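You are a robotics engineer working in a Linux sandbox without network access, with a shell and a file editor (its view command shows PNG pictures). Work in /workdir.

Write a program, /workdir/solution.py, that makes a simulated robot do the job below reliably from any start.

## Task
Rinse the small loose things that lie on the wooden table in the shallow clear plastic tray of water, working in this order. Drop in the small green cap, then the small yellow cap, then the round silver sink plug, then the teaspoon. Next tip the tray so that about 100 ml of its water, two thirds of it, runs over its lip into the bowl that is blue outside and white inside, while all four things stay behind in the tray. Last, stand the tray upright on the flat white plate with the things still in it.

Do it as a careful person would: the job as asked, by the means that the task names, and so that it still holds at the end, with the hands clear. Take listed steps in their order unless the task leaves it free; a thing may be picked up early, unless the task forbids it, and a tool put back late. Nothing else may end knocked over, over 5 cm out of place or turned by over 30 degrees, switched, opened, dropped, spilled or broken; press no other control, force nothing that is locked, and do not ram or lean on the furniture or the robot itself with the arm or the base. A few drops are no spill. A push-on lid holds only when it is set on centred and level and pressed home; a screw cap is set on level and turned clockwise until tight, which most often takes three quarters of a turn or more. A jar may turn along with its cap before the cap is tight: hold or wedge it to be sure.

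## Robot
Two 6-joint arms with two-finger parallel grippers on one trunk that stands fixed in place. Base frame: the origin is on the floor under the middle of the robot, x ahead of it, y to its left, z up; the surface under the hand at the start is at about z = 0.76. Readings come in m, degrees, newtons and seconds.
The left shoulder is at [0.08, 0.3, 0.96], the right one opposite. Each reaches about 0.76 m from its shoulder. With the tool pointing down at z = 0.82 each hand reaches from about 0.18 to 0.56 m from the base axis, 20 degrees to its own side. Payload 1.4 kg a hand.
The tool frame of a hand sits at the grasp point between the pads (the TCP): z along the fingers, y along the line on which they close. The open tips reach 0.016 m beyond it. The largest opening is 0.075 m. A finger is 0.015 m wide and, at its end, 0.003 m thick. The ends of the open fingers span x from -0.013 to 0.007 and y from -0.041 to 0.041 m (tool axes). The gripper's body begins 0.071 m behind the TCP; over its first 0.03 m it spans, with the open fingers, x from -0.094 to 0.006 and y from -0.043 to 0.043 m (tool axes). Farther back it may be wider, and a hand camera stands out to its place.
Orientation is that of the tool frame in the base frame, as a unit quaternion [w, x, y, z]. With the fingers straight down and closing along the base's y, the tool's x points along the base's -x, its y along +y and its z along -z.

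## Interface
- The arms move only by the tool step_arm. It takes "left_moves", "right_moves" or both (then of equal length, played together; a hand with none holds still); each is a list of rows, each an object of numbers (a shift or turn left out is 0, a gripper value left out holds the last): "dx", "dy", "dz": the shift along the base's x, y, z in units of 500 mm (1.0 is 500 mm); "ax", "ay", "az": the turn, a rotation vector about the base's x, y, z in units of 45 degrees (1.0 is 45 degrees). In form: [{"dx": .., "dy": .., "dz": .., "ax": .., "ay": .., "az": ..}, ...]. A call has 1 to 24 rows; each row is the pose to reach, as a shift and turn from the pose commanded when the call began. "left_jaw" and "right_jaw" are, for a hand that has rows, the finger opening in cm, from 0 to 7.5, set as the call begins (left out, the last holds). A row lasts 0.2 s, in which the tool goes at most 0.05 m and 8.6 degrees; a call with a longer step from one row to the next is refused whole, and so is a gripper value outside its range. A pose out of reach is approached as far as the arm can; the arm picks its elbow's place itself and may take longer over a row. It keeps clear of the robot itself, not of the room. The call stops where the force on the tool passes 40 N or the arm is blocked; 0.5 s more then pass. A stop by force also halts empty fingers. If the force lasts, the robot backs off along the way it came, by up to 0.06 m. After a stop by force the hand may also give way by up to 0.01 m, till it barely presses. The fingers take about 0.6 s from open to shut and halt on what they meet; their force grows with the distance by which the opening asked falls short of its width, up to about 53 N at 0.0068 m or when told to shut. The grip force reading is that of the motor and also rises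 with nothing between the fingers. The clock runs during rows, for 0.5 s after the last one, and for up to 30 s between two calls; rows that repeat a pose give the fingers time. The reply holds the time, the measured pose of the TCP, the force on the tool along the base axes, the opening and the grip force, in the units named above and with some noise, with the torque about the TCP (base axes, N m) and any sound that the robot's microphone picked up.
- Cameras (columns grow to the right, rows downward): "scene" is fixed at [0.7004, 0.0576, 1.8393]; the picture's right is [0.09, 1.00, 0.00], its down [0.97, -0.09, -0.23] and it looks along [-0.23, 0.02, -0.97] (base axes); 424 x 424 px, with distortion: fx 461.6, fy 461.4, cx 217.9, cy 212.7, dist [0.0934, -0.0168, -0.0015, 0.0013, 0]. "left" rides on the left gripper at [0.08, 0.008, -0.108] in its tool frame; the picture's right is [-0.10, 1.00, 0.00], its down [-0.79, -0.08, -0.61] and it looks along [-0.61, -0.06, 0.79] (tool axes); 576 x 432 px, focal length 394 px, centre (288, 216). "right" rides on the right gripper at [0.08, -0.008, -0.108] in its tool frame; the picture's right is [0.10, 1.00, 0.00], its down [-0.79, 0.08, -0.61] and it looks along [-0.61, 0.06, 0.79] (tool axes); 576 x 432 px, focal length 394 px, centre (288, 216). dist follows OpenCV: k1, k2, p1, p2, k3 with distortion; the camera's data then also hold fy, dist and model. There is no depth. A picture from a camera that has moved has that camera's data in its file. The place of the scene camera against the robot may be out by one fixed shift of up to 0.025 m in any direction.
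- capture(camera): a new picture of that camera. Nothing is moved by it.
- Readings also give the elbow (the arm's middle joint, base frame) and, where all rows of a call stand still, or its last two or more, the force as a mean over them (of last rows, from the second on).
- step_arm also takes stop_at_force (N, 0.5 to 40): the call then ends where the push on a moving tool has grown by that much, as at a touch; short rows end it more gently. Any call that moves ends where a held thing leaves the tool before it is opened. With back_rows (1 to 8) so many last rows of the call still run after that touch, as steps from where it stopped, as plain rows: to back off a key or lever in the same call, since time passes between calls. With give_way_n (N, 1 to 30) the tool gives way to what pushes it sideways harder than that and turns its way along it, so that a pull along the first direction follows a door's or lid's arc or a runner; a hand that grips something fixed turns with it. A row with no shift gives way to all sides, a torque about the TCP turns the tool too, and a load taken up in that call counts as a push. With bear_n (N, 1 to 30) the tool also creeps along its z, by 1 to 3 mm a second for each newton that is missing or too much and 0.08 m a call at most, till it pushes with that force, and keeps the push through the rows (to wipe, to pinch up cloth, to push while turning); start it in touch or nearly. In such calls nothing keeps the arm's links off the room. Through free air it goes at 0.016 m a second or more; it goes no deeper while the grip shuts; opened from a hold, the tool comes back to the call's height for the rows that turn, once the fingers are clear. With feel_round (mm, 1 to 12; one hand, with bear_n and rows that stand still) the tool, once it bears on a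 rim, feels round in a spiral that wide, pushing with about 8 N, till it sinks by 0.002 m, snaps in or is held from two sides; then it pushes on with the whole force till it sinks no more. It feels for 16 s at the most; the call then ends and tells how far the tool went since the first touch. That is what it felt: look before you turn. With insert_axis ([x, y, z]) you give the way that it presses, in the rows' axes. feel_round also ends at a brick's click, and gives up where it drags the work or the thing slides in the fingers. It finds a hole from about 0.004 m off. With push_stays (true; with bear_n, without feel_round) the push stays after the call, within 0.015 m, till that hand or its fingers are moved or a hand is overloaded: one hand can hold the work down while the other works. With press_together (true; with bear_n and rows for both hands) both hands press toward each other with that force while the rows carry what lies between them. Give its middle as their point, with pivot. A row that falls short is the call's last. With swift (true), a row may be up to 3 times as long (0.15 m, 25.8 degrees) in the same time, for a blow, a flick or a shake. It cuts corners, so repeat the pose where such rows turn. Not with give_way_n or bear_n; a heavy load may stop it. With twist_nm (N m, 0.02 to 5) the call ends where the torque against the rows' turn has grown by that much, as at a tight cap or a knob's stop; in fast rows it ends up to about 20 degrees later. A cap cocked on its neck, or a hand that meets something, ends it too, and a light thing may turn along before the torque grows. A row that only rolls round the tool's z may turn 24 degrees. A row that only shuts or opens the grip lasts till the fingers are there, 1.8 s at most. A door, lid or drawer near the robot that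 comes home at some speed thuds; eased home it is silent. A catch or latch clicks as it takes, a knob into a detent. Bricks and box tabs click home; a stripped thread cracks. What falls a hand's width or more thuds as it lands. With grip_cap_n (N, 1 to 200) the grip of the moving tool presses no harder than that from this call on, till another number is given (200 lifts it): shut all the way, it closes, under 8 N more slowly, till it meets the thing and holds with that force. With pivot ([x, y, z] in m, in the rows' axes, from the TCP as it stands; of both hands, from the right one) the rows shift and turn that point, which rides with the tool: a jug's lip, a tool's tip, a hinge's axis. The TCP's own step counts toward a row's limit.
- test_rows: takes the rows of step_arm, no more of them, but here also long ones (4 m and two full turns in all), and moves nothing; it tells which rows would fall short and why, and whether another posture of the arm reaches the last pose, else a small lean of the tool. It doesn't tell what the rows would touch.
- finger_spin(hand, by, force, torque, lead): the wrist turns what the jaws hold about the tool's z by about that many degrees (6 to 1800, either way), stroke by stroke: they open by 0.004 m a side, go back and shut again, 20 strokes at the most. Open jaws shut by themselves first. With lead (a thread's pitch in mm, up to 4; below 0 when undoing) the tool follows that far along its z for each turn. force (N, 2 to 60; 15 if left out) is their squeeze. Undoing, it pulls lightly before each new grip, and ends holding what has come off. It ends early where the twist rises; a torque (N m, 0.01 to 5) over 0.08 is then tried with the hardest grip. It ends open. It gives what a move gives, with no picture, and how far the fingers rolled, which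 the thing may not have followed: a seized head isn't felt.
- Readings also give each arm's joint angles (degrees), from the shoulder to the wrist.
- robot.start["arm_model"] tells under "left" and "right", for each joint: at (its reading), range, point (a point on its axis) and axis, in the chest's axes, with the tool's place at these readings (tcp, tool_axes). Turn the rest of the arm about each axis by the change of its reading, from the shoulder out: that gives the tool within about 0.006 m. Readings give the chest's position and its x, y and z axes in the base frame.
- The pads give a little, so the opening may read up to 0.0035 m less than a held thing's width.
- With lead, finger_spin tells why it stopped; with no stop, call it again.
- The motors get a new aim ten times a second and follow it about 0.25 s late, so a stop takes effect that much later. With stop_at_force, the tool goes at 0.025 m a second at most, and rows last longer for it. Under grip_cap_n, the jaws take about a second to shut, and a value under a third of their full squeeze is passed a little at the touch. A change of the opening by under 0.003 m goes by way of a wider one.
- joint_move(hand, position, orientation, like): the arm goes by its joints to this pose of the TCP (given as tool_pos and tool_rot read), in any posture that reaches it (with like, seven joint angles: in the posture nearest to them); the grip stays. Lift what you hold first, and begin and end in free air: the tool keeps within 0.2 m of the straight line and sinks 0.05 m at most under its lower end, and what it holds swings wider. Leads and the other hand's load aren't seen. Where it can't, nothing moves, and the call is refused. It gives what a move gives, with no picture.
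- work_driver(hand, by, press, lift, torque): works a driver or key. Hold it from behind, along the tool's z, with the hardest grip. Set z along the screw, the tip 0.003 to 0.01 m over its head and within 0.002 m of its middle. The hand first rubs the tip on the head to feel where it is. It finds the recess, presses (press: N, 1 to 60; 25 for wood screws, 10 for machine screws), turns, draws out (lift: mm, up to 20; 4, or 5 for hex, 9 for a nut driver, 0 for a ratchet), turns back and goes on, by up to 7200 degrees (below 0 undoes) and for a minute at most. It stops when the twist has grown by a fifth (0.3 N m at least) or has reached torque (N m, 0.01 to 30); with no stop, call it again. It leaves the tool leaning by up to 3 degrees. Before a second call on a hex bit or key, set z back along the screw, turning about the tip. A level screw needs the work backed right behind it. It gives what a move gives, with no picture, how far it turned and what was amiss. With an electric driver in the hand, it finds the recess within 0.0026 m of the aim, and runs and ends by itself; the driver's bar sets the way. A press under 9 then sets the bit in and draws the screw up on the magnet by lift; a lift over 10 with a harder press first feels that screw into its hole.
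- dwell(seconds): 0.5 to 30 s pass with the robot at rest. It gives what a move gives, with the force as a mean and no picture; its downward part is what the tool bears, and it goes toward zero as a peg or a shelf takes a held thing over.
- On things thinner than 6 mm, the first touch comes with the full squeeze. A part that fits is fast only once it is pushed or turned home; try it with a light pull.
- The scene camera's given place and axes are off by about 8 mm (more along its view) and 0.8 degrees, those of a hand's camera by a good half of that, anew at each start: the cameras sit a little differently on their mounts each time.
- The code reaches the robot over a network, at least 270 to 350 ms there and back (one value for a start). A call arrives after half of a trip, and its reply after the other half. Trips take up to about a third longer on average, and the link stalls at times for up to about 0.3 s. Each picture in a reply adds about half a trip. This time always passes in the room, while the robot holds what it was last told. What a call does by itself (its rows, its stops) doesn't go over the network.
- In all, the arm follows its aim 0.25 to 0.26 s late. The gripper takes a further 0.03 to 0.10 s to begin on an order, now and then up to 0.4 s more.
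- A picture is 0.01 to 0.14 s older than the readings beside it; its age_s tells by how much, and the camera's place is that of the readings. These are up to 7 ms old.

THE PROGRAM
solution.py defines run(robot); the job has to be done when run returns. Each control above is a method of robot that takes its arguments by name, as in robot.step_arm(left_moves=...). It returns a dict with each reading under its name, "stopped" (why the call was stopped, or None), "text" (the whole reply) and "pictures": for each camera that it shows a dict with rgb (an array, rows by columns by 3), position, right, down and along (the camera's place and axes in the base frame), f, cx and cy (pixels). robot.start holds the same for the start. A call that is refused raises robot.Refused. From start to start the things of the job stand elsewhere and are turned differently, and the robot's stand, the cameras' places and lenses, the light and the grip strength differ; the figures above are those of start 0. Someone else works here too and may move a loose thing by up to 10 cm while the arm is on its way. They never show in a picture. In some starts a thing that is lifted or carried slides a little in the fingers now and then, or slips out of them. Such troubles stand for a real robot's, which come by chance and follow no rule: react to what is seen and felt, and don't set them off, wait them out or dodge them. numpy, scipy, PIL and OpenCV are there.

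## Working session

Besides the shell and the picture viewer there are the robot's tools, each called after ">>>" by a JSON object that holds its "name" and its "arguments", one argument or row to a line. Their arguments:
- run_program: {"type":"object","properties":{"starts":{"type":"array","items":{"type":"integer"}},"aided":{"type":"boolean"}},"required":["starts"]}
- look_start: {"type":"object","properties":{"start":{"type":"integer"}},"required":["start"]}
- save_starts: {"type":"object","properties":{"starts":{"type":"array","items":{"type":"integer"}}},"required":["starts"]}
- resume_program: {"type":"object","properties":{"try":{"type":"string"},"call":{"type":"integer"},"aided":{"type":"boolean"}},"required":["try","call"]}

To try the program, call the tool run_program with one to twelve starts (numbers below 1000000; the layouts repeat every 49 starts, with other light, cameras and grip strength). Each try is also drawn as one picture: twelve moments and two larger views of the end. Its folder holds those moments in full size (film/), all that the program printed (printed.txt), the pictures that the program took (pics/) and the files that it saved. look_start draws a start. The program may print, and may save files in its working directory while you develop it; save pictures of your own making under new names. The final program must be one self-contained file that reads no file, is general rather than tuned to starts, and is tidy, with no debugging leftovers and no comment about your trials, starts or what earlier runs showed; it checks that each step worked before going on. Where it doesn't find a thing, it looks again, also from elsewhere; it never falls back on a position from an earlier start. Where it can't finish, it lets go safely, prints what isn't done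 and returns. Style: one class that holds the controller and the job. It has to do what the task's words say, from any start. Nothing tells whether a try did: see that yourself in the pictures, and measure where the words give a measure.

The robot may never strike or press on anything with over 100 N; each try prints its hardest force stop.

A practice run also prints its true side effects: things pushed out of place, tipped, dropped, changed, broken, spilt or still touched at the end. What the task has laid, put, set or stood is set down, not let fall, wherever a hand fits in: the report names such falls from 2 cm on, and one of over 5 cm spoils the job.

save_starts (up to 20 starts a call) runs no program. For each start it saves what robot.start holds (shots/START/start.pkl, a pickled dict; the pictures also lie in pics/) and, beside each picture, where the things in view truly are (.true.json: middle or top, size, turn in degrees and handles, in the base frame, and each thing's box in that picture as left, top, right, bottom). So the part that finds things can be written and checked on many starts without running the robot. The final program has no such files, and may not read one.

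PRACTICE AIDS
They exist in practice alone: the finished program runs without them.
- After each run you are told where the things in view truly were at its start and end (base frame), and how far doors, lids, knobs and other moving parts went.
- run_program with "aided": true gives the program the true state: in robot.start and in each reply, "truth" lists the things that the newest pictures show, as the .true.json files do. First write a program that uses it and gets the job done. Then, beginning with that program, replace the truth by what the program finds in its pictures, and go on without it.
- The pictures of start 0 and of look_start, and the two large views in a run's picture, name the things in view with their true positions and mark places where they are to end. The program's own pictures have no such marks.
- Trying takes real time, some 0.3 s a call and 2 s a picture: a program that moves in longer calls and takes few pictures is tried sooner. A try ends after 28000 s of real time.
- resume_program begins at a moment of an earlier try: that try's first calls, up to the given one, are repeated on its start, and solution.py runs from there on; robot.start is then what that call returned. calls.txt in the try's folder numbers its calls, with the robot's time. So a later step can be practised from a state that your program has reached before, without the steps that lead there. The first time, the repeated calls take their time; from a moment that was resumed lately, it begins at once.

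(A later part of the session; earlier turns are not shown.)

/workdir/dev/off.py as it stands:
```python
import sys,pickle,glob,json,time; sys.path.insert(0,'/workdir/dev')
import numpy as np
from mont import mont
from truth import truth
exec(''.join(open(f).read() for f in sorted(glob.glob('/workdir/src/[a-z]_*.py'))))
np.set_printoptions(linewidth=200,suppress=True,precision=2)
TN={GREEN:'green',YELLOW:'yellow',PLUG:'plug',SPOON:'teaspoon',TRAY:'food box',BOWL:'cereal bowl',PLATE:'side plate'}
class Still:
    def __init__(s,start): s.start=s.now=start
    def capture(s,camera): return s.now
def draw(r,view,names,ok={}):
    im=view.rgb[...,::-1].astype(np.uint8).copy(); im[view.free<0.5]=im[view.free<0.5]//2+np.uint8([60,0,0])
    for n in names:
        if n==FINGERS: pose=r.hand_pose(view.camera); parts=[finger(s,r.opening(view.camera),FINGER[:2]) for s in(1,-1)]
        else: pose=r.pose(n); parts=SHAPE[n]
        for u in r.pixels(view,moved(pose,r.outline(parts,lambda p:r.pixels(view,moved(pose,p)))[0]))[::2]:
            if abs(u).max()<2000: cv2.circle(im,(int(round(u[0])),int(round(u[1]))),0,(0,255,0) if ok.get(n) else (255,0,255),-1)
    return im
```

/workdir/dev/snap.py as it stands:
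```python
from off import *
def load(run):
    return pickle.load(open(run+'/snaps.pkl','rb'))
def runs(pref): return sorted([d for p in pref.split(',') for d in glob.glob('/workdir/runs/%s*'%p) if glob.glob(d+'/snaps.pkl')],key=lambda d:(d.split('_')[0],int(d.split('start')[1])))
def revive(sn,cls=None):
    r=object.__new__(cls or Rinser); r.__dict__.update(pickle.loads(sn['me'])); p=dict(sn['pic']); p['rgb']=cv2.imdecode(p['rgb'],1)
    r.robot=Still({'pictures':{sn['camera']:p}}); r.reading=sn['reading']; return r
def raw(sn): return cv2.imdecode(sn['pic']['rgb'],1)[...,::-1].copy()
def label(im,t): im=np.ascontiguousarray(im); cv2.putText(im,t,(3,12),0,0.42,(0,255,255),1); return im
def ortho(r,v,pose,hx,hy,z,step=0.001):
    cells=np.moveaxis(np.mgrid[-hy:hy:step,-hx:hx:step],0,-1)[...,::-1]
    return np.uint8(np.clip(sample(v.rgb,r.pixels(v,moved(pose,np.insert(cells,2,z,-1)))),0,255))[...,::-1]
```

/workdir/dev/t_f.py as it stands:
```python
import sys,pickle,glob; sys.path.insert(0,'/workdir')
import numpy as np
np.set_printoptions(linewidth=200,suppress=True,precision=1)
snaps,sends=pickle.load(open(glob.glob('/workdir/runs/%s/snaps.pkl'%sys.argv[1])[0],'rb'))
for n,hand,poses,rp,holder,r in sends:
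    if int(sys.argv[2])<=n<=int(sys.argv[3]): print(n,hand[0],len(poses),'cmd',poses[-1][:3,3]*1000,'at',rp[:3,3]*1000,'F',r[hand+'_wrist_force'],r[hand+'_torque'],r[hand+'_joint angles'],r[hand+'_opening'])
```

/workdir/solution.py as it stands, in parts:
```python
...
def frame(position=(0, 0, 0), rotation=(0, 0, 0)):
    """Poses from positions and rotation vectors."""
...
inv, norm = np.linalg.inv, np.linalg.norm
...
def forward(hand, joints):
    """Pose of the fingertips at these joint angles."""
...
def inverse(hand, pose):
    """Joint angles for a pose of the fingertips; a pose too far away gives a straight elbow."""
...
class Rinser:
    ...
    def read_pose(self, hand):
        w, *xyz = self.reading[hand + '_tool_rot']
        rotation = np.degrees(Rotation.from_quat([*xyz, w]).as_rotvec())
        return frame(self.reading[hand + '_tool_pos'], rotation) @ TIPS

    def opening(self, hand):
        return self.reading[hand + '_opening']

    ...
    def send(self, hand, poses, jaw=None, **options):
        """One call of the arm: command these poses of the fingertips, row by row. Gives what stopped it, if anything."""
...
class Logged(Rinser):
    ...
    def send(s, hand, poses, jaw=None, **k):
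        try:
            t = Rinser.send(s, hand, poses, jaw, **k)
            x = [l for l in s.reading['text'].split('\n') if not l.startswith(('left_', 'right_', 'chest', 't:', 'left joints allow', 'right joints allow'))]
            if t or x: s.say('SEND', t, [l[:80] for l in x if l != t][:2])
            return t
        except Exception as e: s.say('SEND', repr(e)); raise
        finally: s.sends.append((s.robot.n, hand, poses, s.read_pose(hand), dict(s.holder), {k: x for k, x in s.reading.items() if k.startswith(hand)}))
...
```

```bash
cd /workdir && grep -v "joints allow" runs/014_start19/out.txt | sed -n '8,18p;/^ 9[0-9]/,$p' | grep -v '^ 9[3-9]' | cut -c1-220; ls runs/014_start19/film; cd dev; python3 t_f.py 014_start19 104 135 | cut -c1-175
```

```text
  3   4.3 look scene yel99 gre99 pla99 bow99 tra97 plu99 tea94
  5  11.8 look left fin71 yel99 gre99 plu-- bow-- pla-- tra85 tea80
  7  15.3 look left fin72 yel-- gre90 plu-- bow-- pla-- tra67 tea--
  9  18.6 look left fin72 yel99 gre99 plu-- bow-- pla-- tra81 tea79
 11  23.2 look left fin78 yel-- gre99 plu-- bow-- pla99 tra87 tea--
 14  30.5 look right fin77 yel-- gre99 plu-- bow-- pla99 tra76 tea--
 16  34.1 look right fin73 yel98 gre99 plu99 bow-- pla87 tra94 tea82
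 18  37.5 look right fin76 yel-- gre-- plu-- bow-- pla99 tra71 tea--
 20  41.9 look right fin75 yel97 gre99 plu-- bow-- pla99 tra95 tea62
 22  46.1 look scene yel99 gre99 plu99 bow99 pla99 tra98 tea96
 22  46.1 change ('tray', 'green cap') 0.000
 91 188.7 look scene bow99 pla99 traXX
 91 188.7    tray [0.544, 0.069, 0.79] yaw 86.0 tilt 0 | gr[-28.  -1.  10.] t1 ye[24. -6. 11.] t0 pl[-2.  2. 30.] t2 te[ -1. -14.  89.] t19 y-1
 91 188.7 still tray False [  9.6 -10.1   0.5] y-1 -> [  9.5 -10.1   0.5] y-1 held [10.7 -9.   0.5] y-0 tilt 19
104 215.1 look scene bow99 pla99 tra96
104 215.1    tray [0.544, 0.069, 0.79] yaw 86.0 tilt 0 | gr[-28.  -1.  10.] t1 ye[23. -5. 10.] t0 pl[-6.  2. 30.] t2 te[ -0. -14.  25.] t9 y1
104 215.1 change ('tray', 'teaspoon') 0.500
104 215.1   search teaspoon 0.29 [ 624. -170.]
105 215.1 look scene bow99 pla99 tra98
105 215.1    tray [0.544, 0.069, 0.79] yaw 86.0 tilt 0 | gr[-28.  -1.  10.] t1 ye[23. -5. 10.] t0 pl[-6.  2. 30.] t2 te[ -0. -14.  25.] t9 y1
105 215.1 GRIP tray left q [-14.  56.  62.  46.   9. -16.] real 300
108 224.3 look scene bow-- pla99 tra96
108 224.3    tray [0.544, 0.069, 0.79] yaw 86.0 tilt 0 | gr[-28.  -1.  10.] t1 ye[23. -5. 10.] t0 pl[-6.  2. 30.] t2 te[ -0. -14.  25.] t9 y1
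108 224.3 still tray True [  9.7 -10.4   0.5] y-1 -> [  9.6 -10.4   0.5] y-1
109 226.9 settle l [ 1.5  0.5 39.9] -> 1 [ 0.1  0.  -0.7] [ 0.   0.3 -0.1]
111 231.4 shut 0.0069 54.9
115 241.2 look scene bow92 pla99
115 241.2    tray [0.427, 0.327, 0.863] yaw 79.0 tilt 7 | ye[15. -1.  9.] t7 pl[24.  1. 28.] t7 te[11. 17. 33.] t22 y177
115 241.2 still bowl True [12.9 -8.   0. ] -> [13.  -8.2  0. ] held [11.5 -5.3 24.9] y1 tilt 7
116 246.0 pitch 28.2 roll 0.4 lip [ -4.   -6.  128.1] open 0.0077 real 476
117 250.9 pitch 43.9 roll -0.8 lip [  8.2   7.6 116.9] open 0.0072 real 572
118 254.9 pitch 54.5 roll -0.3 lip [ -0.3   2.4 115.7] open 0.0072 real 640
122 267.8 look scene bow92 pla--
122 267.8    tray [0.548, 0.064, 0.879] yaw 84.0 tilt 6 | ye[28. -1. 11.] t6 pl[38.  1. 31.] t6 te[32. 19. 40.] t36 y180
122 267.8 NOTE water 101
123 267.8 look scene bow92 pla--
123 267.8    tray [0.548, 0.064, 0.879] yaw 84.0 tilt 6 | ye[28. -1. 11.] t6 pl[38.  2. 31.] t6 te[32. 19. 40.] t36 y180
123 267.8 change ('plate', 'tray') 0.000
126 276.3 look scene bow97 pla99
126 276.3    tray [0.637, 0.275, 0.836] yaw 149.0 tilt 7 | ye[29. -1. 11.] t7 pl[37.  1. 32.] t7 te[32. 19. 40.] t37 y181
126 276.3 still plate True [ 13.2 -11.2   0. ] -> [ 13.4 -11.1   0. ] held [ 8.  -6.1 13.1] y1 tilt 7
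127 278.9 settle l [ 1.5 -0.  42. ] -> 1 [2.8 2.1 7.5] [-0.  -1.2  0.3]
136 294.0 look scene bow99 pla96
136 294.0    tray [0.637, 0.275, 0.8] yaw 150.0 tilt 3 | ye[-29.  -0.  11.] t3 pl[-38.  -1.  32.] t3 te[-25. -13.  40.] t33 y-8
136 294.0 NOTE water 101
136 294.0 change ('plate', 'tray') 0.970
137 294.0    tray [0.637, 0.275, 0.8] yaw 150.0 tilt 3 | ye[-29.  -0.  11.] t3 pl[-38.  -1.  32.] t3 te[-25. -13.  40.] t33 y-8
137 294.0 END real 826
00_0s.png
01_27s.png
02_70s.png
03_87s.png
04_111s.png
05_127s.png
06_161s.png
07_187s.png
08_215s.png
09_237s.png
10_294s.png
11_295s.png
106 l 14 cmd [550.  139.3 864.3] at [551.1 140.7 868.1] F [-8.8, 3.8, -0.9] [-0.06, -0.04, -0.06] [13.7, 52.3, 0.0, 52.1, 57.7, 81.4, 15.3] 0.0334
107 l 4 cmd [548.8 137.6 832. ] at [551.5 139.6 840.6] F [0.5, 0.4, 1.1] [0.04, 0.07, -0.03] [13.7, 53.3, 0.0, 56.8, 52.3, 81.1, 15.3] 0.0307
109 l 6 cmd [546.9 136.9 792.2] at [550.4 138.7 800.1] F [-0.2, 0.7, 0.7] [0.06, 0.04, -0.02] [13.8, 56.0, 0.0, 60.9, 46.1, 81.1, 15.5] 0.0307
110 l 3 cmd [546.9 136.9 792.2] at [548.5 138.5 796.1] F [-2.4, 0.2, 0.9] [0.04, 0.07, 0.03] [13.8, 56.3, 0.0, 61.1, 46.1, 80.8, 15.9] 0.0117
111 l 5 cmd [546.9 136.9 792.2] at [547.9 139.1 795.6] F [-6.0, 1.5, 0.6] [0.09, -0.14, 0.03] [13.8, 56.4, 0.0, 61.0, 46.3, 81.2, 15.9] 0.0069
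112 l 8 cmd [556.2 130.6 829.4] at [546.8 140.4 805.4] F [-0.9, 0.1, -4.6] [0.25, -0.04, -0.02] [13.7, 56.2, 0.0, 59.0, 49.1, 81.2, 15.6] 0.0069
113 l 9 cmd [552.2 132.1 907.8] at [545.9 141.1 882.9] F [-1.5, -0.2, -5.7] [0.18, -0.01, -0.02] [13.7, 54.2, 0.0, 45.1, 65.1, 81.1, 15.6] 0.0069
114 l 19 cmd [435.3 399.9 899.3] at [436.3 401.2 889.9] F [4.1, 1.0, -1.7] [0.12, -0.05, 0.01] [-20.6, 28.5, 0.0, 86.6, 56.6, 71.8, -24.0] 0.0078
116 l 17 cmd [433.7 401.3 947.4] at [425.8 395.6 934.9] F [2.4, -0.5, -3.3] [-0.06, 0.06, -0.09] [-7.5, 14.0, 0.0, 97.5, 48.9, 100.6, -18.4] 0.0077
117 l 20 cmd [432.4 393.1 972.3] at [429.5 391.8 960.9] F [4.5, 0.0, -1.8] [0.07, 0.03, -0.1] [0.4, 11.1, 0.0, 100.2, 45.6, 118.1, -14.8] 0.0072
118 l 15 cmd [422.7 369.6 991.4] at [420.5 368.5 981.1] F [-1.4, 1.4, -3.5] [-0.01, -0.01, -0.04] [8.8, 9.8, 0.0, 101.5, 47.7, 130.7, -10.8] 0.0072
120 l 23 cmd [431.7 402.6 899.2] at [431.  406.7 897. ] F [-3.1, -1.7, -2.4] [0.24, -0.02, 0.06] [-21.3, 26.5, 0.0, 87.7, 56.6, 72.6, -24.9] 0.0072
121 l 19 cmd [553.1 131.9 902.2] at [550.8 138.1 896.9] F [-6.5, 1.5, -3.1] [0.15, -0.04, -0.02] [13.6, 52.7, 0.0, 45.1, 64.3, 80.4, 15.4] 0.0072
124 l 24 cmd [579.  311.4 894.9] at [568.4 310.4 875.3] F [4.7, -0.1, -2.9] [0.07, 0.2, -0.02] [-3.6, 44.2, 0.0, 64.7, 54.0, 95.9, 60.3] 0.007
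125 l 4 cmd [581.7 314.  861.2] at [571.4 312.9 852.4] F [1.9, -0.2, -1.0] [0.01, 0.2, -0.01] [-3.9, 44.3, 0.0, 70.2, 47.2, 96.0, 60.9] 0.007
127 l 6 cmd [580.7 313.8 819. ] at [572.8 314.9 818. ] F [1.7, -0.4, 1.7] [0.08, 0.23, -0.02] [-4.1, 46.2, 0.0, 75.0, 39.9, 95.9, 60.9] 0.007
128 l 5 cmd [570.1 312.8 803.5] at [572.7 313.7 817.1] F [-0.8, 0.1, 3.1] [0.12, 0.1, 0.0] [-3.9, 46.3, 0.0, 75.0, 39.9, 96.0, 60.8] 0.007
129 l 3 cmd [570.1 312.8 803.5] at [572.9 313.5 816.9] F [0.0, -0.1, 2.8] [-0.01, 0.11, -0.01] [-3.8, 46.3, 0.0, 75.1, 39.8, 96.2, 60.8] 0.01
130 l 3 cmd [570.1 312.8 803.5] at [571.7 313.5 812.6] F [-0.3, -0.7, 2.1] [0.03, 0.1, -0.02] [-3.9, 46.8, 0.0, 75.1, 39.8, 96.1, 60.8] 0.014
131 l 3 cmd [570.1 312.8 803.5] at [571.1 312.9 810.8] F [0.1, 0.0, 2.9] [0.0, 0.08, 0.02] [-3.8, 46.8, 0.0, 75.5, 39.3, 96.1, 60.8] 0.018
132 l 4 cmd [570.1 312.8 803.5] at [571.2 312.9 810.5] F [-0.5, 0.1, 1.2] [-0.03, 0.07, -0.02] [-3.8, 46.9, 0.0, 75.5, 39.3, 96.1, 60.8] 0.03
133 l 4 cmd [570.6 313.  851.9] at [568.9 313.  840.7] F [3.6, 0.1, -1.6] [-0.03, -0.06, 0.02] [-3.8, 46.1, 0.0, 69.3, 48.0, 96.1, 60.8] 0.03
134 l 2 cmd [570.1 313.  869.6] at [568.6 313.4 858.6] F [0.4, 0.5, -2.1] [-0.05, -0.03, 0.0] [-3.8, 45.2, 0.0, 66.8, 51.5, 96.1, 60.8] 0.03
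135 l 13 cmd [258.2 334.7 978.7] at [261.3 335.3 977.5] F [1.7, -0.9, 1.5] [0.05, -0.05, 0.02] [-10.3, -14.4, 0.0, 114.0, 70.4, 88.1, -5.8] 0.075
```

View /workdir/runs/014_start19/film.png

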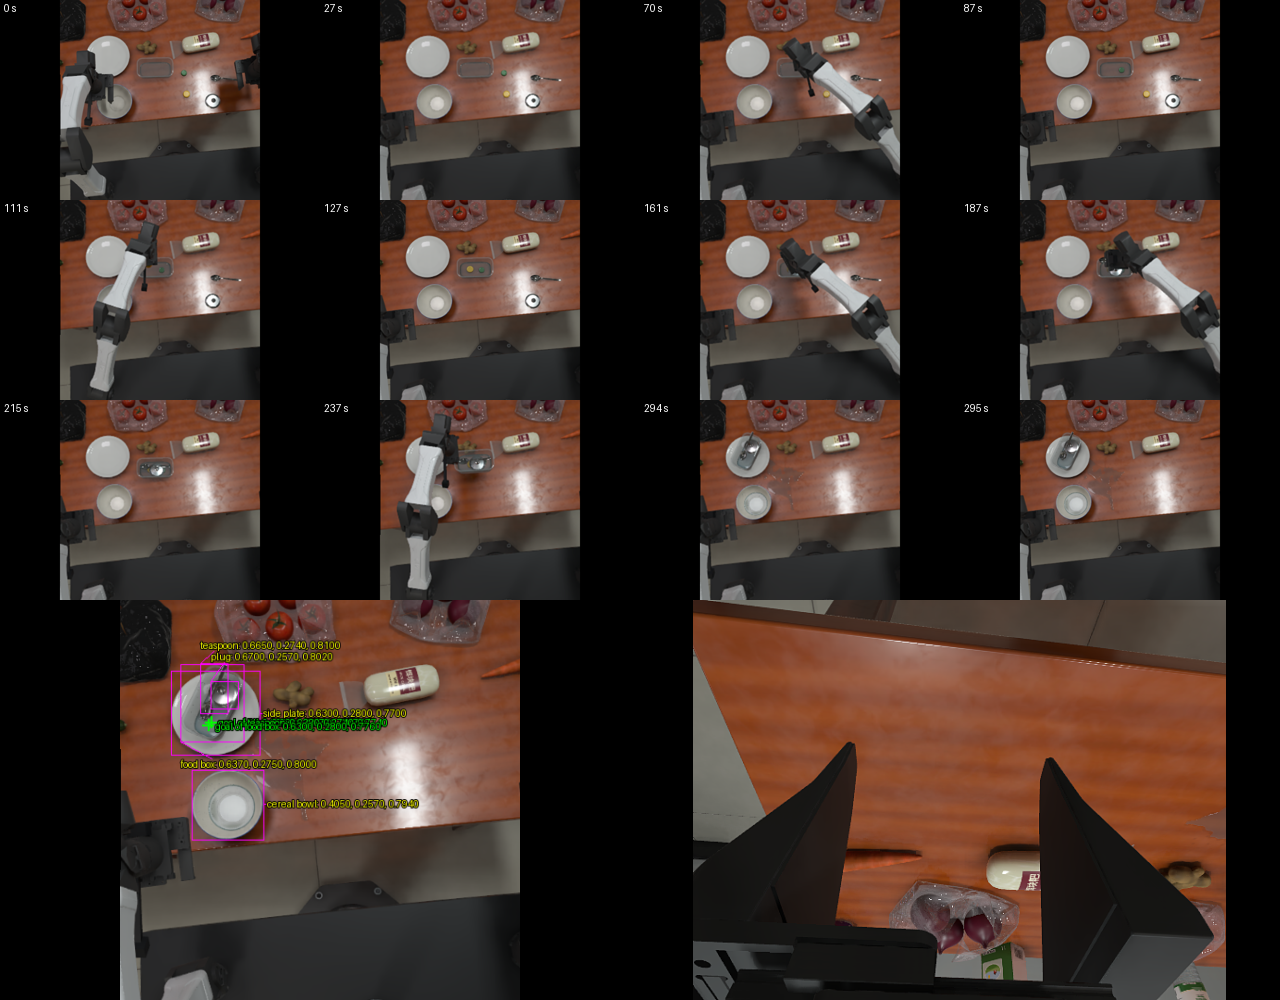

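```bash
cd /workdir && for d in runs/013* runs/014*; do echo $d $(grep -h "still bowl\|still plate" $d/out.txt | sed 's/.*->//'); done; cd dev; python3 t_f.py 014_start10 108 137 | cut -c1-175;  grep -v "joints allow" ../runs/014_start10/out.txt | sed -n '/^ 7[89]/,/^ 8[5-9]/p;/^10[7-9]/,$p' | cut -c1-190
```

```text
runs/013_start0 [ 2.7 -2.5 0. ] held [ 2.8 -0.9 1. ] y0 tilt 1 [ 2.8 -1.1 0. ] held [ 3.6 -1.7 -2. ] y0 tilt 2
runs/013_start14 [-9.9 8.1 0. ] held [-11.2 8. 3.2] y1 tilt 2 [-8.8 10.5 0. ] held [-8.8 12. 1.6] y1 tilt 5
runs/013_start24 [-0.2 0. 0. ] held [-3.5 0.8 6.6] y-0 tilt 4 [-1.1 1. 0. ] held [-1. 3. 4.] y0 tilt 8
runs/013_start3 [-7.8 -2. 0. ] held [-8.8 -0. -0.1] y1 tilt 1 [-7.1 -3. 0. ] held [-7.1 -1.2 0.9] y1 tilt 1
runs/013_start8 [-2.9 1.8 0. ] held [-5.5 2.5 8.7] y2 tilt 5 [-2.4 3.4 0. ] held [-3.8 6. 2.6] y2 tilt 9
runs/013_start9 [-0.8 2. 0. ] held [-3. -0.3 2.5] y1 tilt 2 [-0.9 1.9 0. ] held [-2.3 3.1 -0.4] y1 tilt 5
runs/014_start10 [-5.5 -4.2 0. ] held [-10. -4.4 2.5] y1 tilt 2 [-6.5 -4.6 0. ] held [-1.9 -0.9 1.9] y0 tilt 8
runs/014_start18 [-2.5 -2.6 0. ] held [-5.5 0.2 0.2] y1 tilt 1 [-1.5 -2.6 0. ] held [ 0.3 0.9 -2.4] y1 tilt 7
runs/014_start19 [13. -8.2 0. ] held [11.5 -5.3 24.9] y1 tilt 7 [ 13.4 -11.1 0. ] held [ 8. -6.1 13.1] y1 tilt 7
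runs/014_start2 [-3.6 -2. 0. ] held [-5.3 -2.9 1.4] y1 tilt 2 [-3.2 -1. 0. ] held [-0.3 -0.1 2.3] y1 tilt 5
runs/014_start26
runs/014_start31 [5.3 4.9 0. ] held [1.8 4.9 1. ] y-0 tilt 3 [5.1 5.1 0. ] held [5.9 7.3 1.9] y-1 tilt 2
runs/014_start38 [-3.3 2.4 0. ] held [-5.1 -0.6 0.8] y1 tilt 2 [-3.7 1.5 0. ] held [-3.2 2. 0.5] y1 tilt 5
runs/014_start39 [-8.8 -5.1 0. ] held [-10.3 -2.3 -0.7] y0 tilt 1 [-7.7 -6.7 0. ] held [ 6.4 -4.1 20.9] y0 tilt 8
runs/014_start50 [-9.3 8. 0. ] held [-8.2 8. 3. ] y1 tilt 2 [-9.5 9.7 0. ] held [-8. 8.3 0.4] y1 tilt 6
runs/014_start53 [ 4. -3.4 0. ] held [-0.8 -3.3 2.2] y-2 tilt 1 [ 4.4 -5.1 0. ] held [ 1.5 -6.2 -0.3] y-1 tilt 7
runs/014_start54 [-1.9 -3.9 0. ] held [-2.1 -4. 0.8] y-1 tilt 5 [-3. -4.9 0. ] held [-1.8 -3.8 2. ] y-1 tilt 3
runs/014_start56 [-18.8 5.4 0. ] held [-16.5 1.6 4.1] y1 tilt 2 [-18.3 6.9 0. ] held [-16.1 7. 3.3] y1 tilt 2
108 l 21 cmd [479.1  80.8 870.1] at [479.4  82.6 872.3] F [-4.4, 2.2, -1.3] [-0.04, -0.04, 0.07] [23.7, 28.8, 0.0, 92.9, 36.3, 66.6, -74.3] 0.0313
109 l 4 cmd [478.8  79.  839.1] at [481.8  79.5 846. ] F [0.3, -0.3, 1.4] [0.03, 0.06, 0.04] [23.8, 31.8, 0.0, 94.6, 31.9, 66.1, -74.8] 0.0313
111 l 6 cmd [476.2  80.4 799.6] at [479.7  80.6 806.2] F [0.1, -1.2, 2.1] [0.02, 0.05, 0.04] [23.8, 35.2, 0.0, 99.1, 24.0, 66.2, -75.0] 0.0313
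112 l 3 cmd [476.2  80.4 799.6] at [479.3  80.5 805.5] F [0.8, -0.2, 2.0] [0.02, 0.09, 0.05] [23.8, 35.2, 0.0, 99.3, 23.9, 66.2, -75.1] 0.0122
113 l 5 cmd [476.2  80.4 799.6] at [479.   80.4 805.3] F [1.5, 0.1, 2.1] [0.0, 0.15, 0.04] [23.9, 35.2, 0.0, 99.3, 23.8, 66.2, -75.2] 0.0068
114 l 9 cmd [496.8  72.1 842.5] at [477.9  82.  815.4] F [-0.7, 0.8, -4.5] [0.06, 0.24, -0.01] [23.7, 34.2, 0.0, 98.2, 26.6, 66.2, -75.0] 0.0068
115 l 9 cmd [493.   74.1 920.8] at [478.2  82.1 891.8] F [0.3, 0.7, -4.7] [0.03, 0.16, -0.07] [23.7, 28.0, 0.0, 89.3, 41.5, 66.2, -75.0] 0.0068
116 l 17 cmd [547.6  91.2 927.6] at [531.7  95.8 909.3] F [-8.8, 5.1, -4.7] [-0.17, 0.16, -0.05] [24.4, 31.1, 0.0, 82.8, 32.1, 84.9, -32.1] 0.0068
117 l 17 cmd [566.9 118.2 923.1] at [558.4 115.2 911. ] F [-6.4, 4.0, -4.4] [-0.29, -0.03, -0.08] [25.2, 41.0, 0.0, 65.4, 43.5, 106.7, 8.6] 0.0068
119 l 16 cmd [569.  125.6 973.4] at [561.2 125.7 949.6] F [6.8, -1.6, -1.1] [-0.14, 0.03, 0.0] [13.3, 36.5, 0.0, 66.0, 43.6, 75.4, 11.6] 0.0068
120 l 17 cmd [567.5 143.3 995.3] at [561.4 144.6 972.7] F [2.6, 0.7, -3.9] [-0.1, 0.01, 0.05] [7.1, 35.5, 0.0, 65.9, 44.2, 62.2, 12.6] 0.0065
121 l 17 cmd [ 567.2  164.3 1015.6] at [ 564.3  165.4 1005.9] F [-6.9, -0.6, -4.7] [-0.01, -0.05, 0.02] [1.0, 36.7, 0.0, 61.4, 47.1, 48.5, 13.1] 0.0065
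123 l 22 cmd [567.3 117.6 923.1] at [561.3 116.8 918.1] F [-1.8, 0.5, -2.2] [-0.23, 0.08, 0.05] [25.0, 40.6, 0.0, 64.8, 43.6, 107.2, 9.0] 0.0065
124 l 17 cmd [546.6  89.7 923.8] at [537.2  88.6 904.2] F [-0.9, -0.5, -2.5] [-0.17, 0.09, -0.03] [24.9, 33.1, 0.0, 80.9, 31.9, 85.3, -31.2] 0.0065
125 l 17 cmd [494.   73.6 914.9] at [484.4  77.7 895.5] F [-0.4, 0.1, -2.3] [0.03, 0.14, 0.03] [24.0, 28.0, 0.0, 89.0, 39.9, 66.4, -74.8] 0.0065
128 l 16 cmd [701.9 193.9 917.9] at [695.1 190.7 916.4] F [-12.0, 0.9, -3.6] [-0.07, 0.02, -0.07] [9.4, 65.1, 0.0, 24.5, 52.6, 75.7, -62.1] 0.0065
129 l 7 cmd [704.1 196.6 856.1] at [691.2 195.8 830.3] F [9.4, -2.0, -1.7] [-0.05, 0.21, -0.05] [9.0, 70.0, 0.0, 32.0, 45.7, 75.7, -62.1] 0.0065
131 l 3 cmd [711.1 193.7 851.3] at [699.4 193.3 824.7] F [17.8, -2.7, -2.8] [-0.04, 0.22, -0.01] [9.1, 68.2, 0.0, 38.2, 38.3, 75.8, -62.3] 0.0065
132 l 7 cmd [697.6 193.  817.2] at [700.9 192.  821.3] F [7.3, -0.2, 1.9] [0.04, 0.17, 0.0] [9.2, 68.2, 0.0, 39.3, 36.6, 75.8, -62.1] 0.0065
133 l 3 cmd [697.6 193.  817.2] at [706.3 193.9 824.4] F [13.7, -0.7, 0.9] [0.01, 0.19, 0.04] [9.0, 68.3, 0.0, 39.1, 35.6, 76.0, -62.1] 0.0112
134 l 3 cmd [697.6 193.  817.2] at [708.9 195.8 824.6] F [3.7, -0.5, 0.1] [0.0, -0.02, -0.01] [8.9, 68.2, 0.0, 39.6, 34.4, 76.6, -61.9] 0.014
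135 l 3 cmd [697.6 193.  817.2] at [707.4 195.9 823.5] F [-2.8, 0.8, -0.2] [0.0, -0.02, -0.04] [9.0, 68.1, 0.0, 39.7, 34.7, 76.7, -61.9] 0.018
136 l 4 cmd [697.6 193.  817.2] at [707.6 195.9 823.6] F [4.5, -0.6, 0.8] [-0.01, 0.02, 0.04] [9.0, 68.2, 0.0, 39.6, 34.7, 76.6, -61.9] 0.0299
137 l 4 cmd [697.7 193.1 867. ] at [695.4 196.1 865.8] F [-1.8, 0.2, -0.1] [0.03, 0.05, 0.02] [8.9, 67.4, 0.0, 30.2, 47.5, 75.9, -62.0] 0.0299
 78 152.8 look scene bow99 pla99 tra99 tea85
 78 152.8    tray [0.552, 0.081, 0.79] yaw 171.0 tilt 0 | gr[29.  6.  9.] t0 ye[ 1.  1. 16.] t22 pl[-8. -1. 33.] t22
 78 152.8 change ('tray', 'teaspoon') 0.000
 78 152.8 GRIP teaspoon right q [ 4. 71. 44. 43. 25. 89.] real 190
 81 161.3 look right bow-- pla-- tra-- tea73
 81 161.3 still teaspoon True [-8.6 -4.8  0. ] y0 -> [-8.3 -5.1  0. ] y2
 84 166.5 settle r [-9.5 -0.3 33.2] -> 3 [6.4 0.5 6. ] [-0.2 -1.6  0.1]
 84 166.5 HITCH RuntimeError('the fingers did not get round the teaspoon')
 87 173.1 look scene bow99 pla99 tra99 tea85
107 212.0 look scene bow99 pla99 tra99
107 212.0    tray [0.552, 0.081, 0.79] yaw 171.0 tilt 0 | gr[29.  6.  9.] t0 ye[ 3.  4. 17.] t26 pl[-12.  -2.  31.] t26 te[ -3. -18.  29.] t21 y173
107 212.0 GRIP tray left q [-24.  35.  99.  24.  24.  75.] real 265
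110 222.5 look scene bow99 pla99 tra78
110 222.5    tray [0.552, 0.081, 0.79] yaw 171.0 tilt 0 | gr[29.  6.  9.] t0 ye[ 3.  4. 17.] t26 pl[-12.  -2.  31.] t26 te[ -3. -18.  29.] t21 y173
110 222.5 still tray True [-7.1 -4.   0.5] y-0 -> [-6.7 -3.9  0.5] y-0
111 225.2 settle l [ 2.2 -1.3 39.6] -> 1 [-0.2 -0.  -0.1] [-0.1 -0.2 -0. ]
113 228.8 shut 0.0068 59.0
118 242.4 look scene bow99 pla99
118 242.4    tray [0.569, 0.196, 0.891] yaw -101.0 tilt 2 | gr[-31.  -6.  10.] t2 ye[-5. -4. 17.] t28 pl[11.  2. 30.] t28 te[ 3. 18. 28.] t23 y-7
118 242.4 still bowl True [-5.5 -3.7  0. ] -> [-5.5 -4.2  0. ] held [-10.   -4.4   2.5] y1 tilt 2
119 247.0 pitch 30.1 roll -0.0 lip [  1.5  -2.5 122.9] open 0.0068 real 355
120 251.2 pitch 41.9 roll 0.2 lip [ -0.7   0.3 118.5] open 0.0065 real 423
121 255.5 pitch 53.8 roll 1.6 lip [  3.6  -1.2 128. ] open 0.0065 real 506
126 271.9 look scene bow99 pla99
126 271.9    tray [0.556, 0.075, 0.881] yaw 170.0 tilt 2 | gr[ 32. -20.  10.] t2 ye[ 34. -16.  19.] t30 pl[40.  6. 41.] t70 te[-2. 17. 23.] t53 y-2
126 271.9 NOTE water 106
127 271.9 look scene bow99 pla99
127 271.9    tray [0.556, 0.075, 0.881] yaw 170.0 tilt 2 | gr[ 32. -20.  10.] t2 ye[ 34. -16.  19.] t29 pl[40.  6. 41.] t70 te[-2. 17. 23.] t53 y-2
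127 271.9 change ('plate', 'tray') 0.000
130 279.3 look scene bow-- pla99
130 279.3    tray [0.753, 0.227, 0.82] yaw -160.0 tilt 8 | gr[ 33. -20.  13.] t8 ye[ 35. -16.  22.] t24 pl[37.  5. 45.] t66 te[-1. 17. 23.] t49 y-2
130 279.3 still plate True [-6.2 -4.7  0. ] -> [-6.5 -4.6  0. ] held [-1.9 -0.9  1.9] y0 tilt 8
131 281.3 settle l [-6.5  2.7  6.8] -> 1 [1.9 0.3 0.5] [ 0.1 -0.2 -0. ]
139 297.3 look scene bow99 pla99
139 297.3    tray [0.769, 0.229, 0.801] yaw -161.0 tilt 3 | gr[-18.  19.   7.] t3 ye[-19.  16.  16.] t28 pl[-0.  2. 35.] t39 te[  0. -14.  13.] t41 y177
139 297.3 NOTE water 106
139 297.3 change ('plate', 'tray') 0.993
140 297.3    tray [0.769, 0.229, 0.801] yaw -161.0 tilt 3 | gr[-18.  19.   7.] t3 ye[-19.  16.  16.] t28 pl[-0.  2. 35.] t39 te[  0. -14.  13.] t41 y177
140 297.3 END real 709
```

```bash
cd /workdir && ls runs/014_start10/pics | grep png | tail -8 | tr '\n' ' '; python3 - <<'E'
import cv2,glob,numpy as np
fs=sorted(glob.glob('runs/014_start10/pics/*scene.png'))[-7:]
fs=[fs[i] for i in (0,1,2,4,5)]
ims=[cv2.resize(cv2.imread(f)[90:300,60:270],None,fx=2.2,fy=2.2,interpolation=cv2.INTER_CUBIC) for f in fs]
ims.append(ims[0]*0)
cv2.imwrite('dev/m.png',np.vstack([np.hstack(ims[:3]),np.hstack(ims[3:])]))
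E
```

```text
130_scene.png 133_scene.png 142_scene.png 152_scene.png 153_scene.png 156_scene.png 166_scene.png 167_scene.png 
```

View /workdir/dev/m.png

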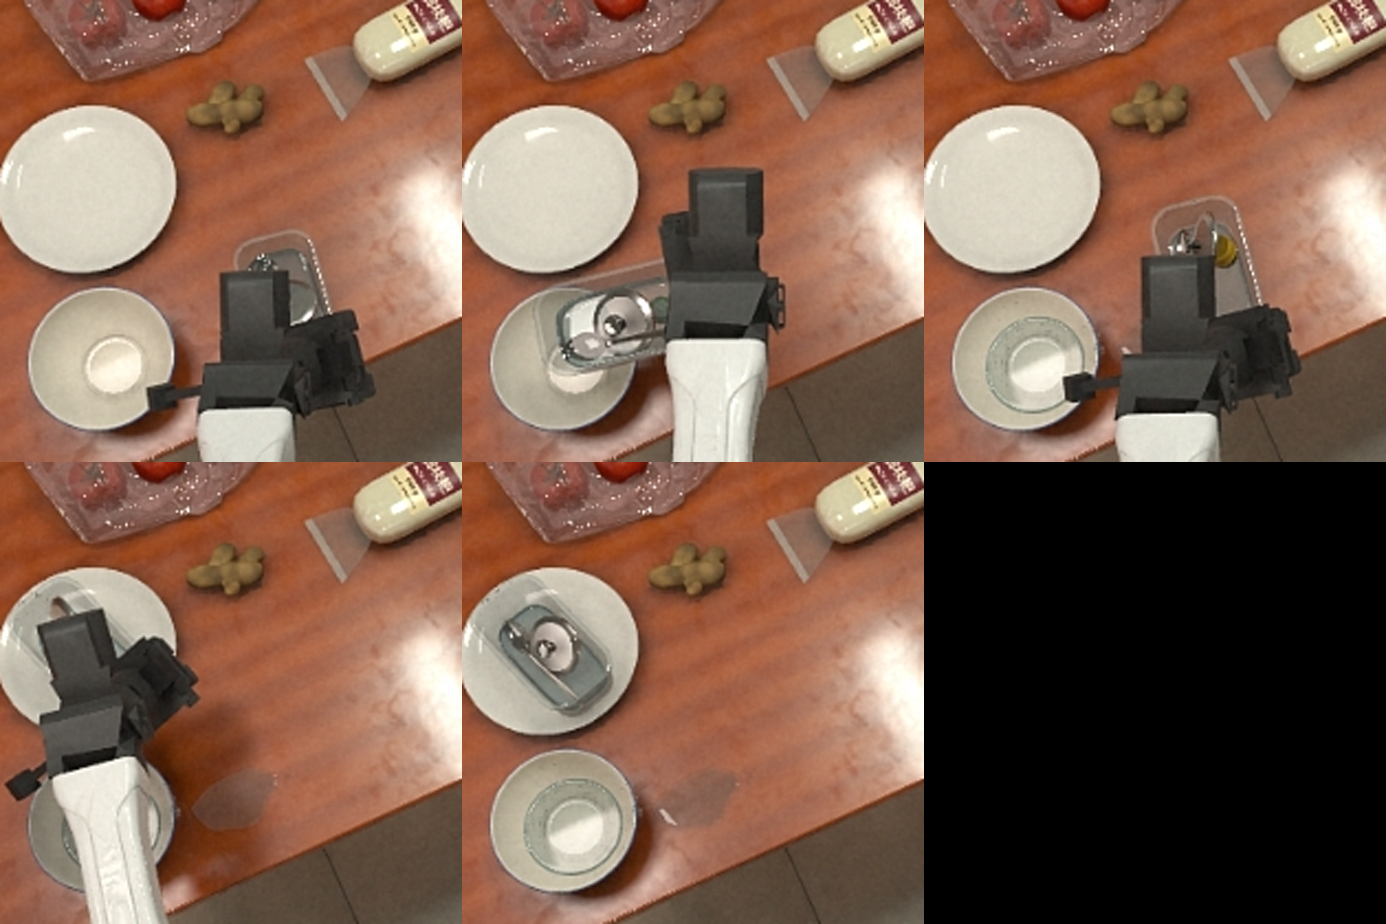

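```bash
cd /workdir && ls runs/014_start10/film | tr '\n' ' '; python3 - <<'E'
import cv2,glob,numpy as np
rows=[]
for run,(y,x),sel in (('014_start10',(130,60),[-8]),('014_start19',(90,40),[-8,-6])):
    fs=sorted(glob.glob('runs/%s/pics/*scene.png'%run)); fl=sorted(glob.glob('runs/%s/film/*'%run))
    fl=[f for f in fl if 222<int(f.split('_')[-1][:-5])<275]
    fs=([fs[i] for i in sel]+fl+[fs[-1]]*2)[:4]; print(fs)
    rows.append(np.hstack([cv2.resize(cv2.resize(cv2.imread(f),(424,424))[y:y+180,x:x+180],None,fx=2.1,fy=2.1,interpolation=cv2.INTER_CUBIC) for f in fs]))
cv2.imwrite('dev/m.png',np.vstack(rows))
E
```

```text
00_0s.png 01_28s.png 02_69s.png 03_83s.png 04_104s.png 05_128s.png 06_153s.png 07_198s.png 08_216s.png 09_258s.png 10_298s.png 11_298s.png ['runs/014_start10/pics/130_scene.png', 'runs/014_start10/film/09_258s.png', 'runs/014_start10/pics/167_scene.png', 'runs/014_start10/pics/167_scene.png']
['runs/014_start19/pics/127_scene.png', 'runs/014_start19/pics/138_scene.png', 'runs/014_start19/film/09_237s.png', 'runs/014_start19/pics/162_scene.png']
```

View /workdir/dev/m.png

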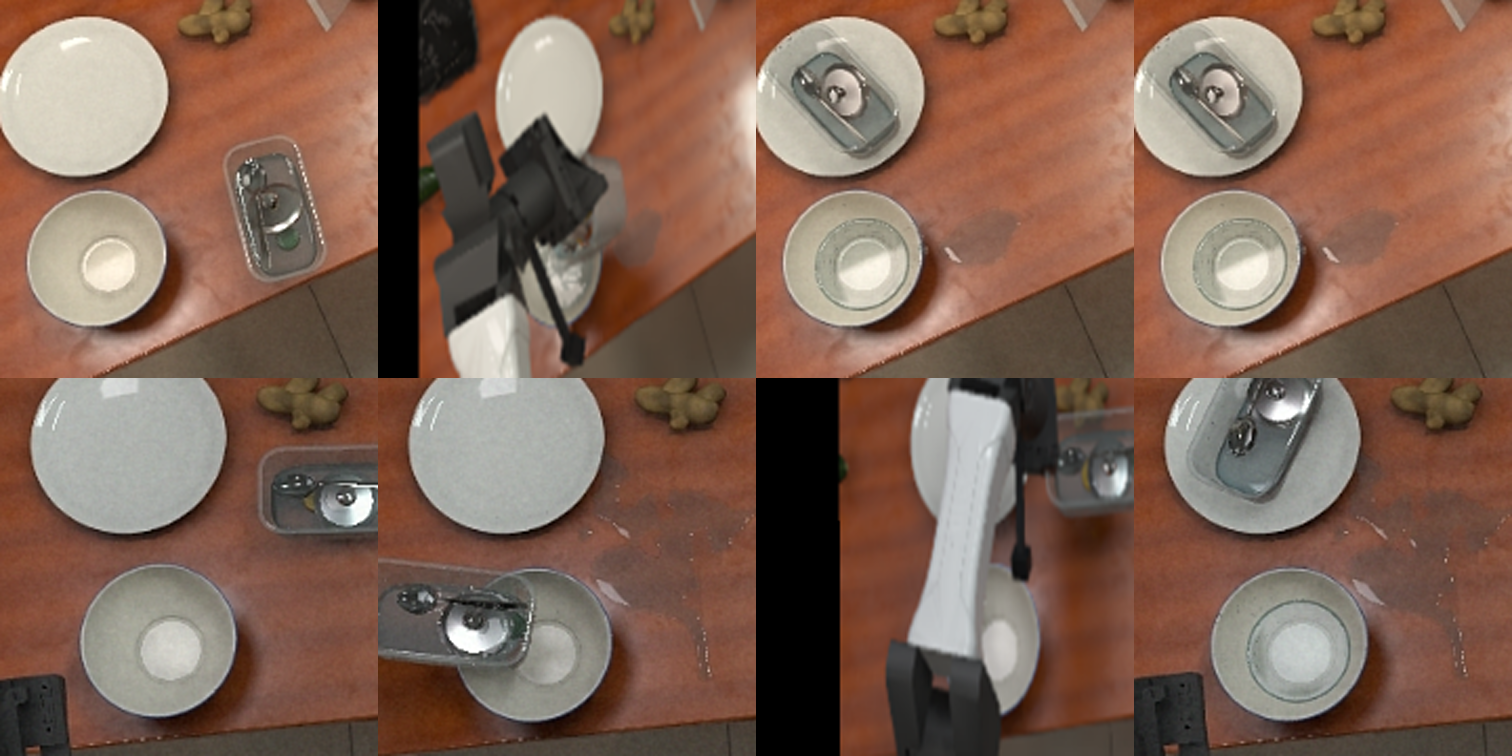

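```bash
cd /workdir && cat > dev/replay.py <<'E'
# replay.py RUN first last [stretch]: writes a solution.py that repeats the logged rows of those calls
from snap import *
snaps,sends=load(runs(sys.argv[1])[0]); a,b=int(sys.argv[2]),int(sys.argv[3])
todo=[(hand,poses.tolist()) for n,hand,poses,rp,h,r in sends if a<=n<=b]
prev=[poses[-1].tolist() for n,hand,poses,rp,h,r in sends if n<a and hand==todo[0][0]][-1]
src=''.join(open(f).read() for f in sorted(glob.glob('/workdir/src/[a-z]_*.py')))
open('/workdir/solution.py','w').write(src+f'''
TODO={todo}
def run(robot):
    np.set_printoptions(linewidth=200, suppress=True, precision=1)
    s = object.__new__(Rinser); s.robot = robot; s.reading = robot.start; s.command = {{TODO[0][0]: np.array({prev})}}
    for hand, poses in TODO:
        t = s.send(hand, np.array(poses)); print(s.reading['t'], s.read_pose(hand)[:3, 3] * 1000, s.opening(hand), t)
''')
E
cd dev && python3 replay.py 014_start10 114 117
```

```text
(no output)
```

>>> {"name": "resume_program", "arguments": {
  "try": "014_start10",
  "call": 113
}}

```text
start 10: the program ran to its end; ended at 243 s after 4 calls; force stops 0; side effects: food box is still touched; picture: runs/018_start10/film.png
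truly, at the start (base frame, m): lid middle [0.67, -0.11, 0.765], turned -180.0 degrees; food box top [0.552, 0.081, 0.764], turned 171.0 degrees; lid middle [0.57, -0.11, 0.766], turned -180.0 degrees; plug middle [0.516, -0.212, 0.773], turned -50.0 degrees; teaspoon middle [0.674, -0.293, 0.767], turned -97.0 degrees; food box middle [0.552, 0.081, 0.79], turned 171.0 degrees; cereal bowl middle [0.578, 0.276, 0.794], turned -102.0 degrees; side plate middle [0.78, 0.23, 0.77], turned -180.0 degrees; rice cake pack middle [0.8, -0.2, 0.784], turned -175.0 degrees
truly, at the end (base frame, m): food box top [0.568, 0.196, 0.865], turned -100.0 degrees; plug middle [0.568, 0.208, 0.891], turned 60.0 degrees; teaspoon middle [0.551, 0.202, 0.888], turned 72.0 degrees; food box middle [0.568, 0.196, 0.891], turned -100.0 degrees; cereal bowl middle [0.578, 0.276, 0.794], turned -102.0 degrees; side plate middle [0.78, 0.23, 0.77], turned -180.0 degrees; ginger root middle [0.81, 0.05, 0.774], turned -110.0 degrees; film tail middle [0.79, -0.088, 0.771], turned to -0.0 degrees (shut 0.0, open -110.0); rice cake pack middle [0.8, -0.2, 0.784], turned -175.0 degrees; tomato middle [0.966, 0.144, 0.785], turned -79.0 degrees; tomato middle [0.972, 0.066, 0.786], turned -34.0 degrees
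truly, parts that move: film tail turns from 0 (shut) to -110 (open) degrees: -0 at the start, -0 to -0 on the way, -0 at the end
231.4 [478.7  81.3 816.3] 0.0068 None
234.0 [478.1  82.5 891.9] 0.0068 None
238.2 [531.8  94.9 909.5] 0.0068 None
242.5 [557.8 115.9 910.6] 0.0068 None
```

```bash
cd /workdir/dev && python3 replay.py 014_start10 114 121
```

```text
(no output)
```

>>> {"name": "resume_program", "arguments": {
  "try": "014_start10",
  "call": 113
}}

```text
start 10: the program ran to its end; ended at 255 s after 7 calls; force stops 0; side effects: food box tipped; food box is still touched; picture: runs/019_start10/film.png
truly, at the start (base frame, m): lid middle [0.67, -0.11, 0.765], turned -180.0 degrees; food box top [0.552, 0.081, 0.764], turned 171.0 degrees; lid middle [0.57, -0.11, 0.766], turned -180.0 degrees; plug middle [0.516, -0.212, 0.773], turned -50.0 degrees; teaspoon middle [0.674, -0.293, 0.767], turned -97.0 degrees; food box middle [0.552, 0.081, 0.79], turned 171.0 degrees; cereal bowl middle [0.578, 0.276, 0.794], turned -102.0 degrees; side plate middle [0.78, 0.23, 0.77], turned -180.0 degrees; rice cake pack middle [0.8, -0.2, 0.784], turned -175.0 degrees
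truly, at the end (base frame, m): food box top [0.567, 0.182, 0.921], turned -104.0 degrees; plug middle [0.572, 0.239, 0.902], turned -87.0 degrees; teaspoon middle [0.546, 0.223, 0.934], turned 4.0 degrees; food box middle [0.571, 0.203, 0.936], turned -104.0 degrees; cereal bowl middle [0.578, 0.276, 0.794], turned -102.0 degrees; side plate middle [0.78, 0.23, 0.77], turned -180.0 degrees; ginger root middle [0.81, 0.05, 0.774], turned -110.0 degrees; film tail middle [0.79, -0.088, 0.771], turned to -0.0 degrees (shut 0.0, open -110.0)
truly, parts that move: film tail turns from 0 (shut) to -110 (open) degrees: -0 at the start, -0 to -0 on the way, -0 at the end
231.4 [477.8  81.8 814.2] 0.0068 None
234.0 [478.3  82.5 891.6] 0.0068 None
238.2 [531.2  95.  908.7] 0.0068 None
242.4 [558.4 115.5 910.6] 0.0068 None
246.4 [561.  125.8 946.7] 0.0068 None
250.7 [561.7 144.6 976.1] 0.0065 None
254.9 [ 564.   165.2 1006.1] 0.0065 None
```

```bash
cd /workdir/dev && python3 replay.py 014_start10 114 117 && cat >> ../solution.py <<'E'
    P = np.r_[np.array(TODO[2][1]), np.array(TODO[3][1])]
    q = inverse(hand, P); d = np.r_[0, np.cumsum(norm(np.diff(q, axis=0), axis=1) + 1e-6)]; d /= d[-1]
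    for n in (13, 13):
        for rev in (1, 0):
            u = np.linspace(0, 1, n + 1)[1:]; u = 1 - u if rev else u
            t = s.send(hand, forward(hand, np.stack([np.interp(u, d, c) for c in q.T], -1))); print(s.reading['t'], s.read_pose(hand)[:3, 3] * 1000, s.opening(hand), t)
    for v in ([0, -0.2, 0], [0, 0.2, 0], [-0.15, 0, 0], [0.15, 0, 0]):
        t = s.send(hand, frame(np.outer(np.linspace(0, 1, 6)[1:], v)) @ s.command[hand]); print(s.reading['t'], s.read_pose(hand)[:3, 3] * 1000, s.opening(hand), t)
E
```

```text
(no output)
```

>>> {"name": "resume_program", "arguments": {
  "try": "014_start10",
  "call": 113
}}

```text
start 10: the program ran to its end; ended at 263 s after 12 calls; force stops 0; side effects: food box is still touched; picture: runs/020_start10/film.png
truly, at the start (base frame, m): lid middle [0.67, -0.11, 0.765], turned -180.0 degrees; food box top [0.552, 0.081, 0.764], turned 171.0 degrees; lid middle [0.57, -0.11, 0.766], turned -180.0 degrees; plug middle [0.516, -0.212, 0.773], turned -50.0 degrees; teaspoon middle [0.674, -0.293, 0.767], turned -97.0 degrees; food box middle [0.552, 0.081, 0.79], turned 171.0 degrees; cereal bowl middle [0.578, 0.276, 0.794], turned -102.0 degrees; side plate middle [0.78, 0.23, 0.77], turned -180.0 degrees; rice cake pack middle [0.8, -0.2, 0.784], turned -175.0 degrees
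truly, at the end (base frame, m): food box top [0.566, 0.286, 0.865], turned -100.0 degrees; plug middle [0.566, 0.298, 0.891], turned 60.0 degrees; teaspoon middle [0.549, 0.293, 0.889], turned 72.0 degrees; food box middle [0.566, 0.287, 0.892], turned -100.0 degrees; cereal bowl middle [0.578, 0.276, 0.794], turned -102.0 degrees; side plate middle [0.78, 0.23, 0.77], turned -180.0 degrees; ginger root middle [0.81, 0.05, 0.774], turned -110.0 degrees; film tail middle [0.79, -0.088, 0.771], turned to -0.0 degrees (shut 0.0, open -110.0); cucumber middle [0.77, 0.555, 0.783], turned -88.0 degrees; tomato middle [0.966, 0.144, 0.785], turned -79.0 degrees
truly, parts that move: film tail turns from 0 (shut) to -110 (open) degrees: -0 at the start, -0 to -0 on the way, -0 at the end
231.4 [477.8  81.8 814.2] 0.0068 None
234.0 [478.3  82.5 891.6] 0.0068 None
238.2 [531.2  95.  908.7] 0.0068 None
242.4 [558.4 115.5 910.6] 0.0068 None
245.8 [482.1  78.4 898.4] 0.0068 None
249.3 [557.9 116.7 910.8] 0.0068 None
252.7 [481.5  78.8 897.8] 0.0068 None
256.1 [558.6 117.  911. ] 0.0068 None
257.6 [561.6  12.8 917.3] 0.0068 left hand out of reach, approached as far as the arm can
259.4 [557.6 214.6 903.2] 0.0068 None
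261.2 [407.6 216.3 911. ] 0.0068 None
263.0 [557.5 211.8 911.1] 0.0068 None
```

```bash
cd /workdir && python3 - <<'E'
import cv2,glob,numpy as np
fs=['runs/014_start10/pics/%d_scene.png'%i for i in (130,133,142,152,156,166)]
ims=[cv2.resize(cv2.imread(f)[205:285,130:220],None,fx=5,fy=5,interpolation=cv2.INTER_CUBIC) for f in fs]
cv2.imwrite('dev/m.png',np.vstack([np.hstack(ims[:3]),np.hstack(ims[3:])]))
E
grep -n "sound\|heard\|thud" -r runs/014*/out.txt | head; sed -n 111,122p runs/014_start10/calls.txt | tr '\n' ';'
```

```text
111 225.2 s step_arm;112 226.8 s step_arm;113 228.8 s step_arm;114 231.4 s step_arm;115 234.0 s step_arm;116 238.2 s step_arm;117 242.4 s step_arm;118 242.8 s capture;119 247.0 s step_arm;120 251.2 s step_arm;121 255.5 s step_arm;122 258.3 s dwell;
```

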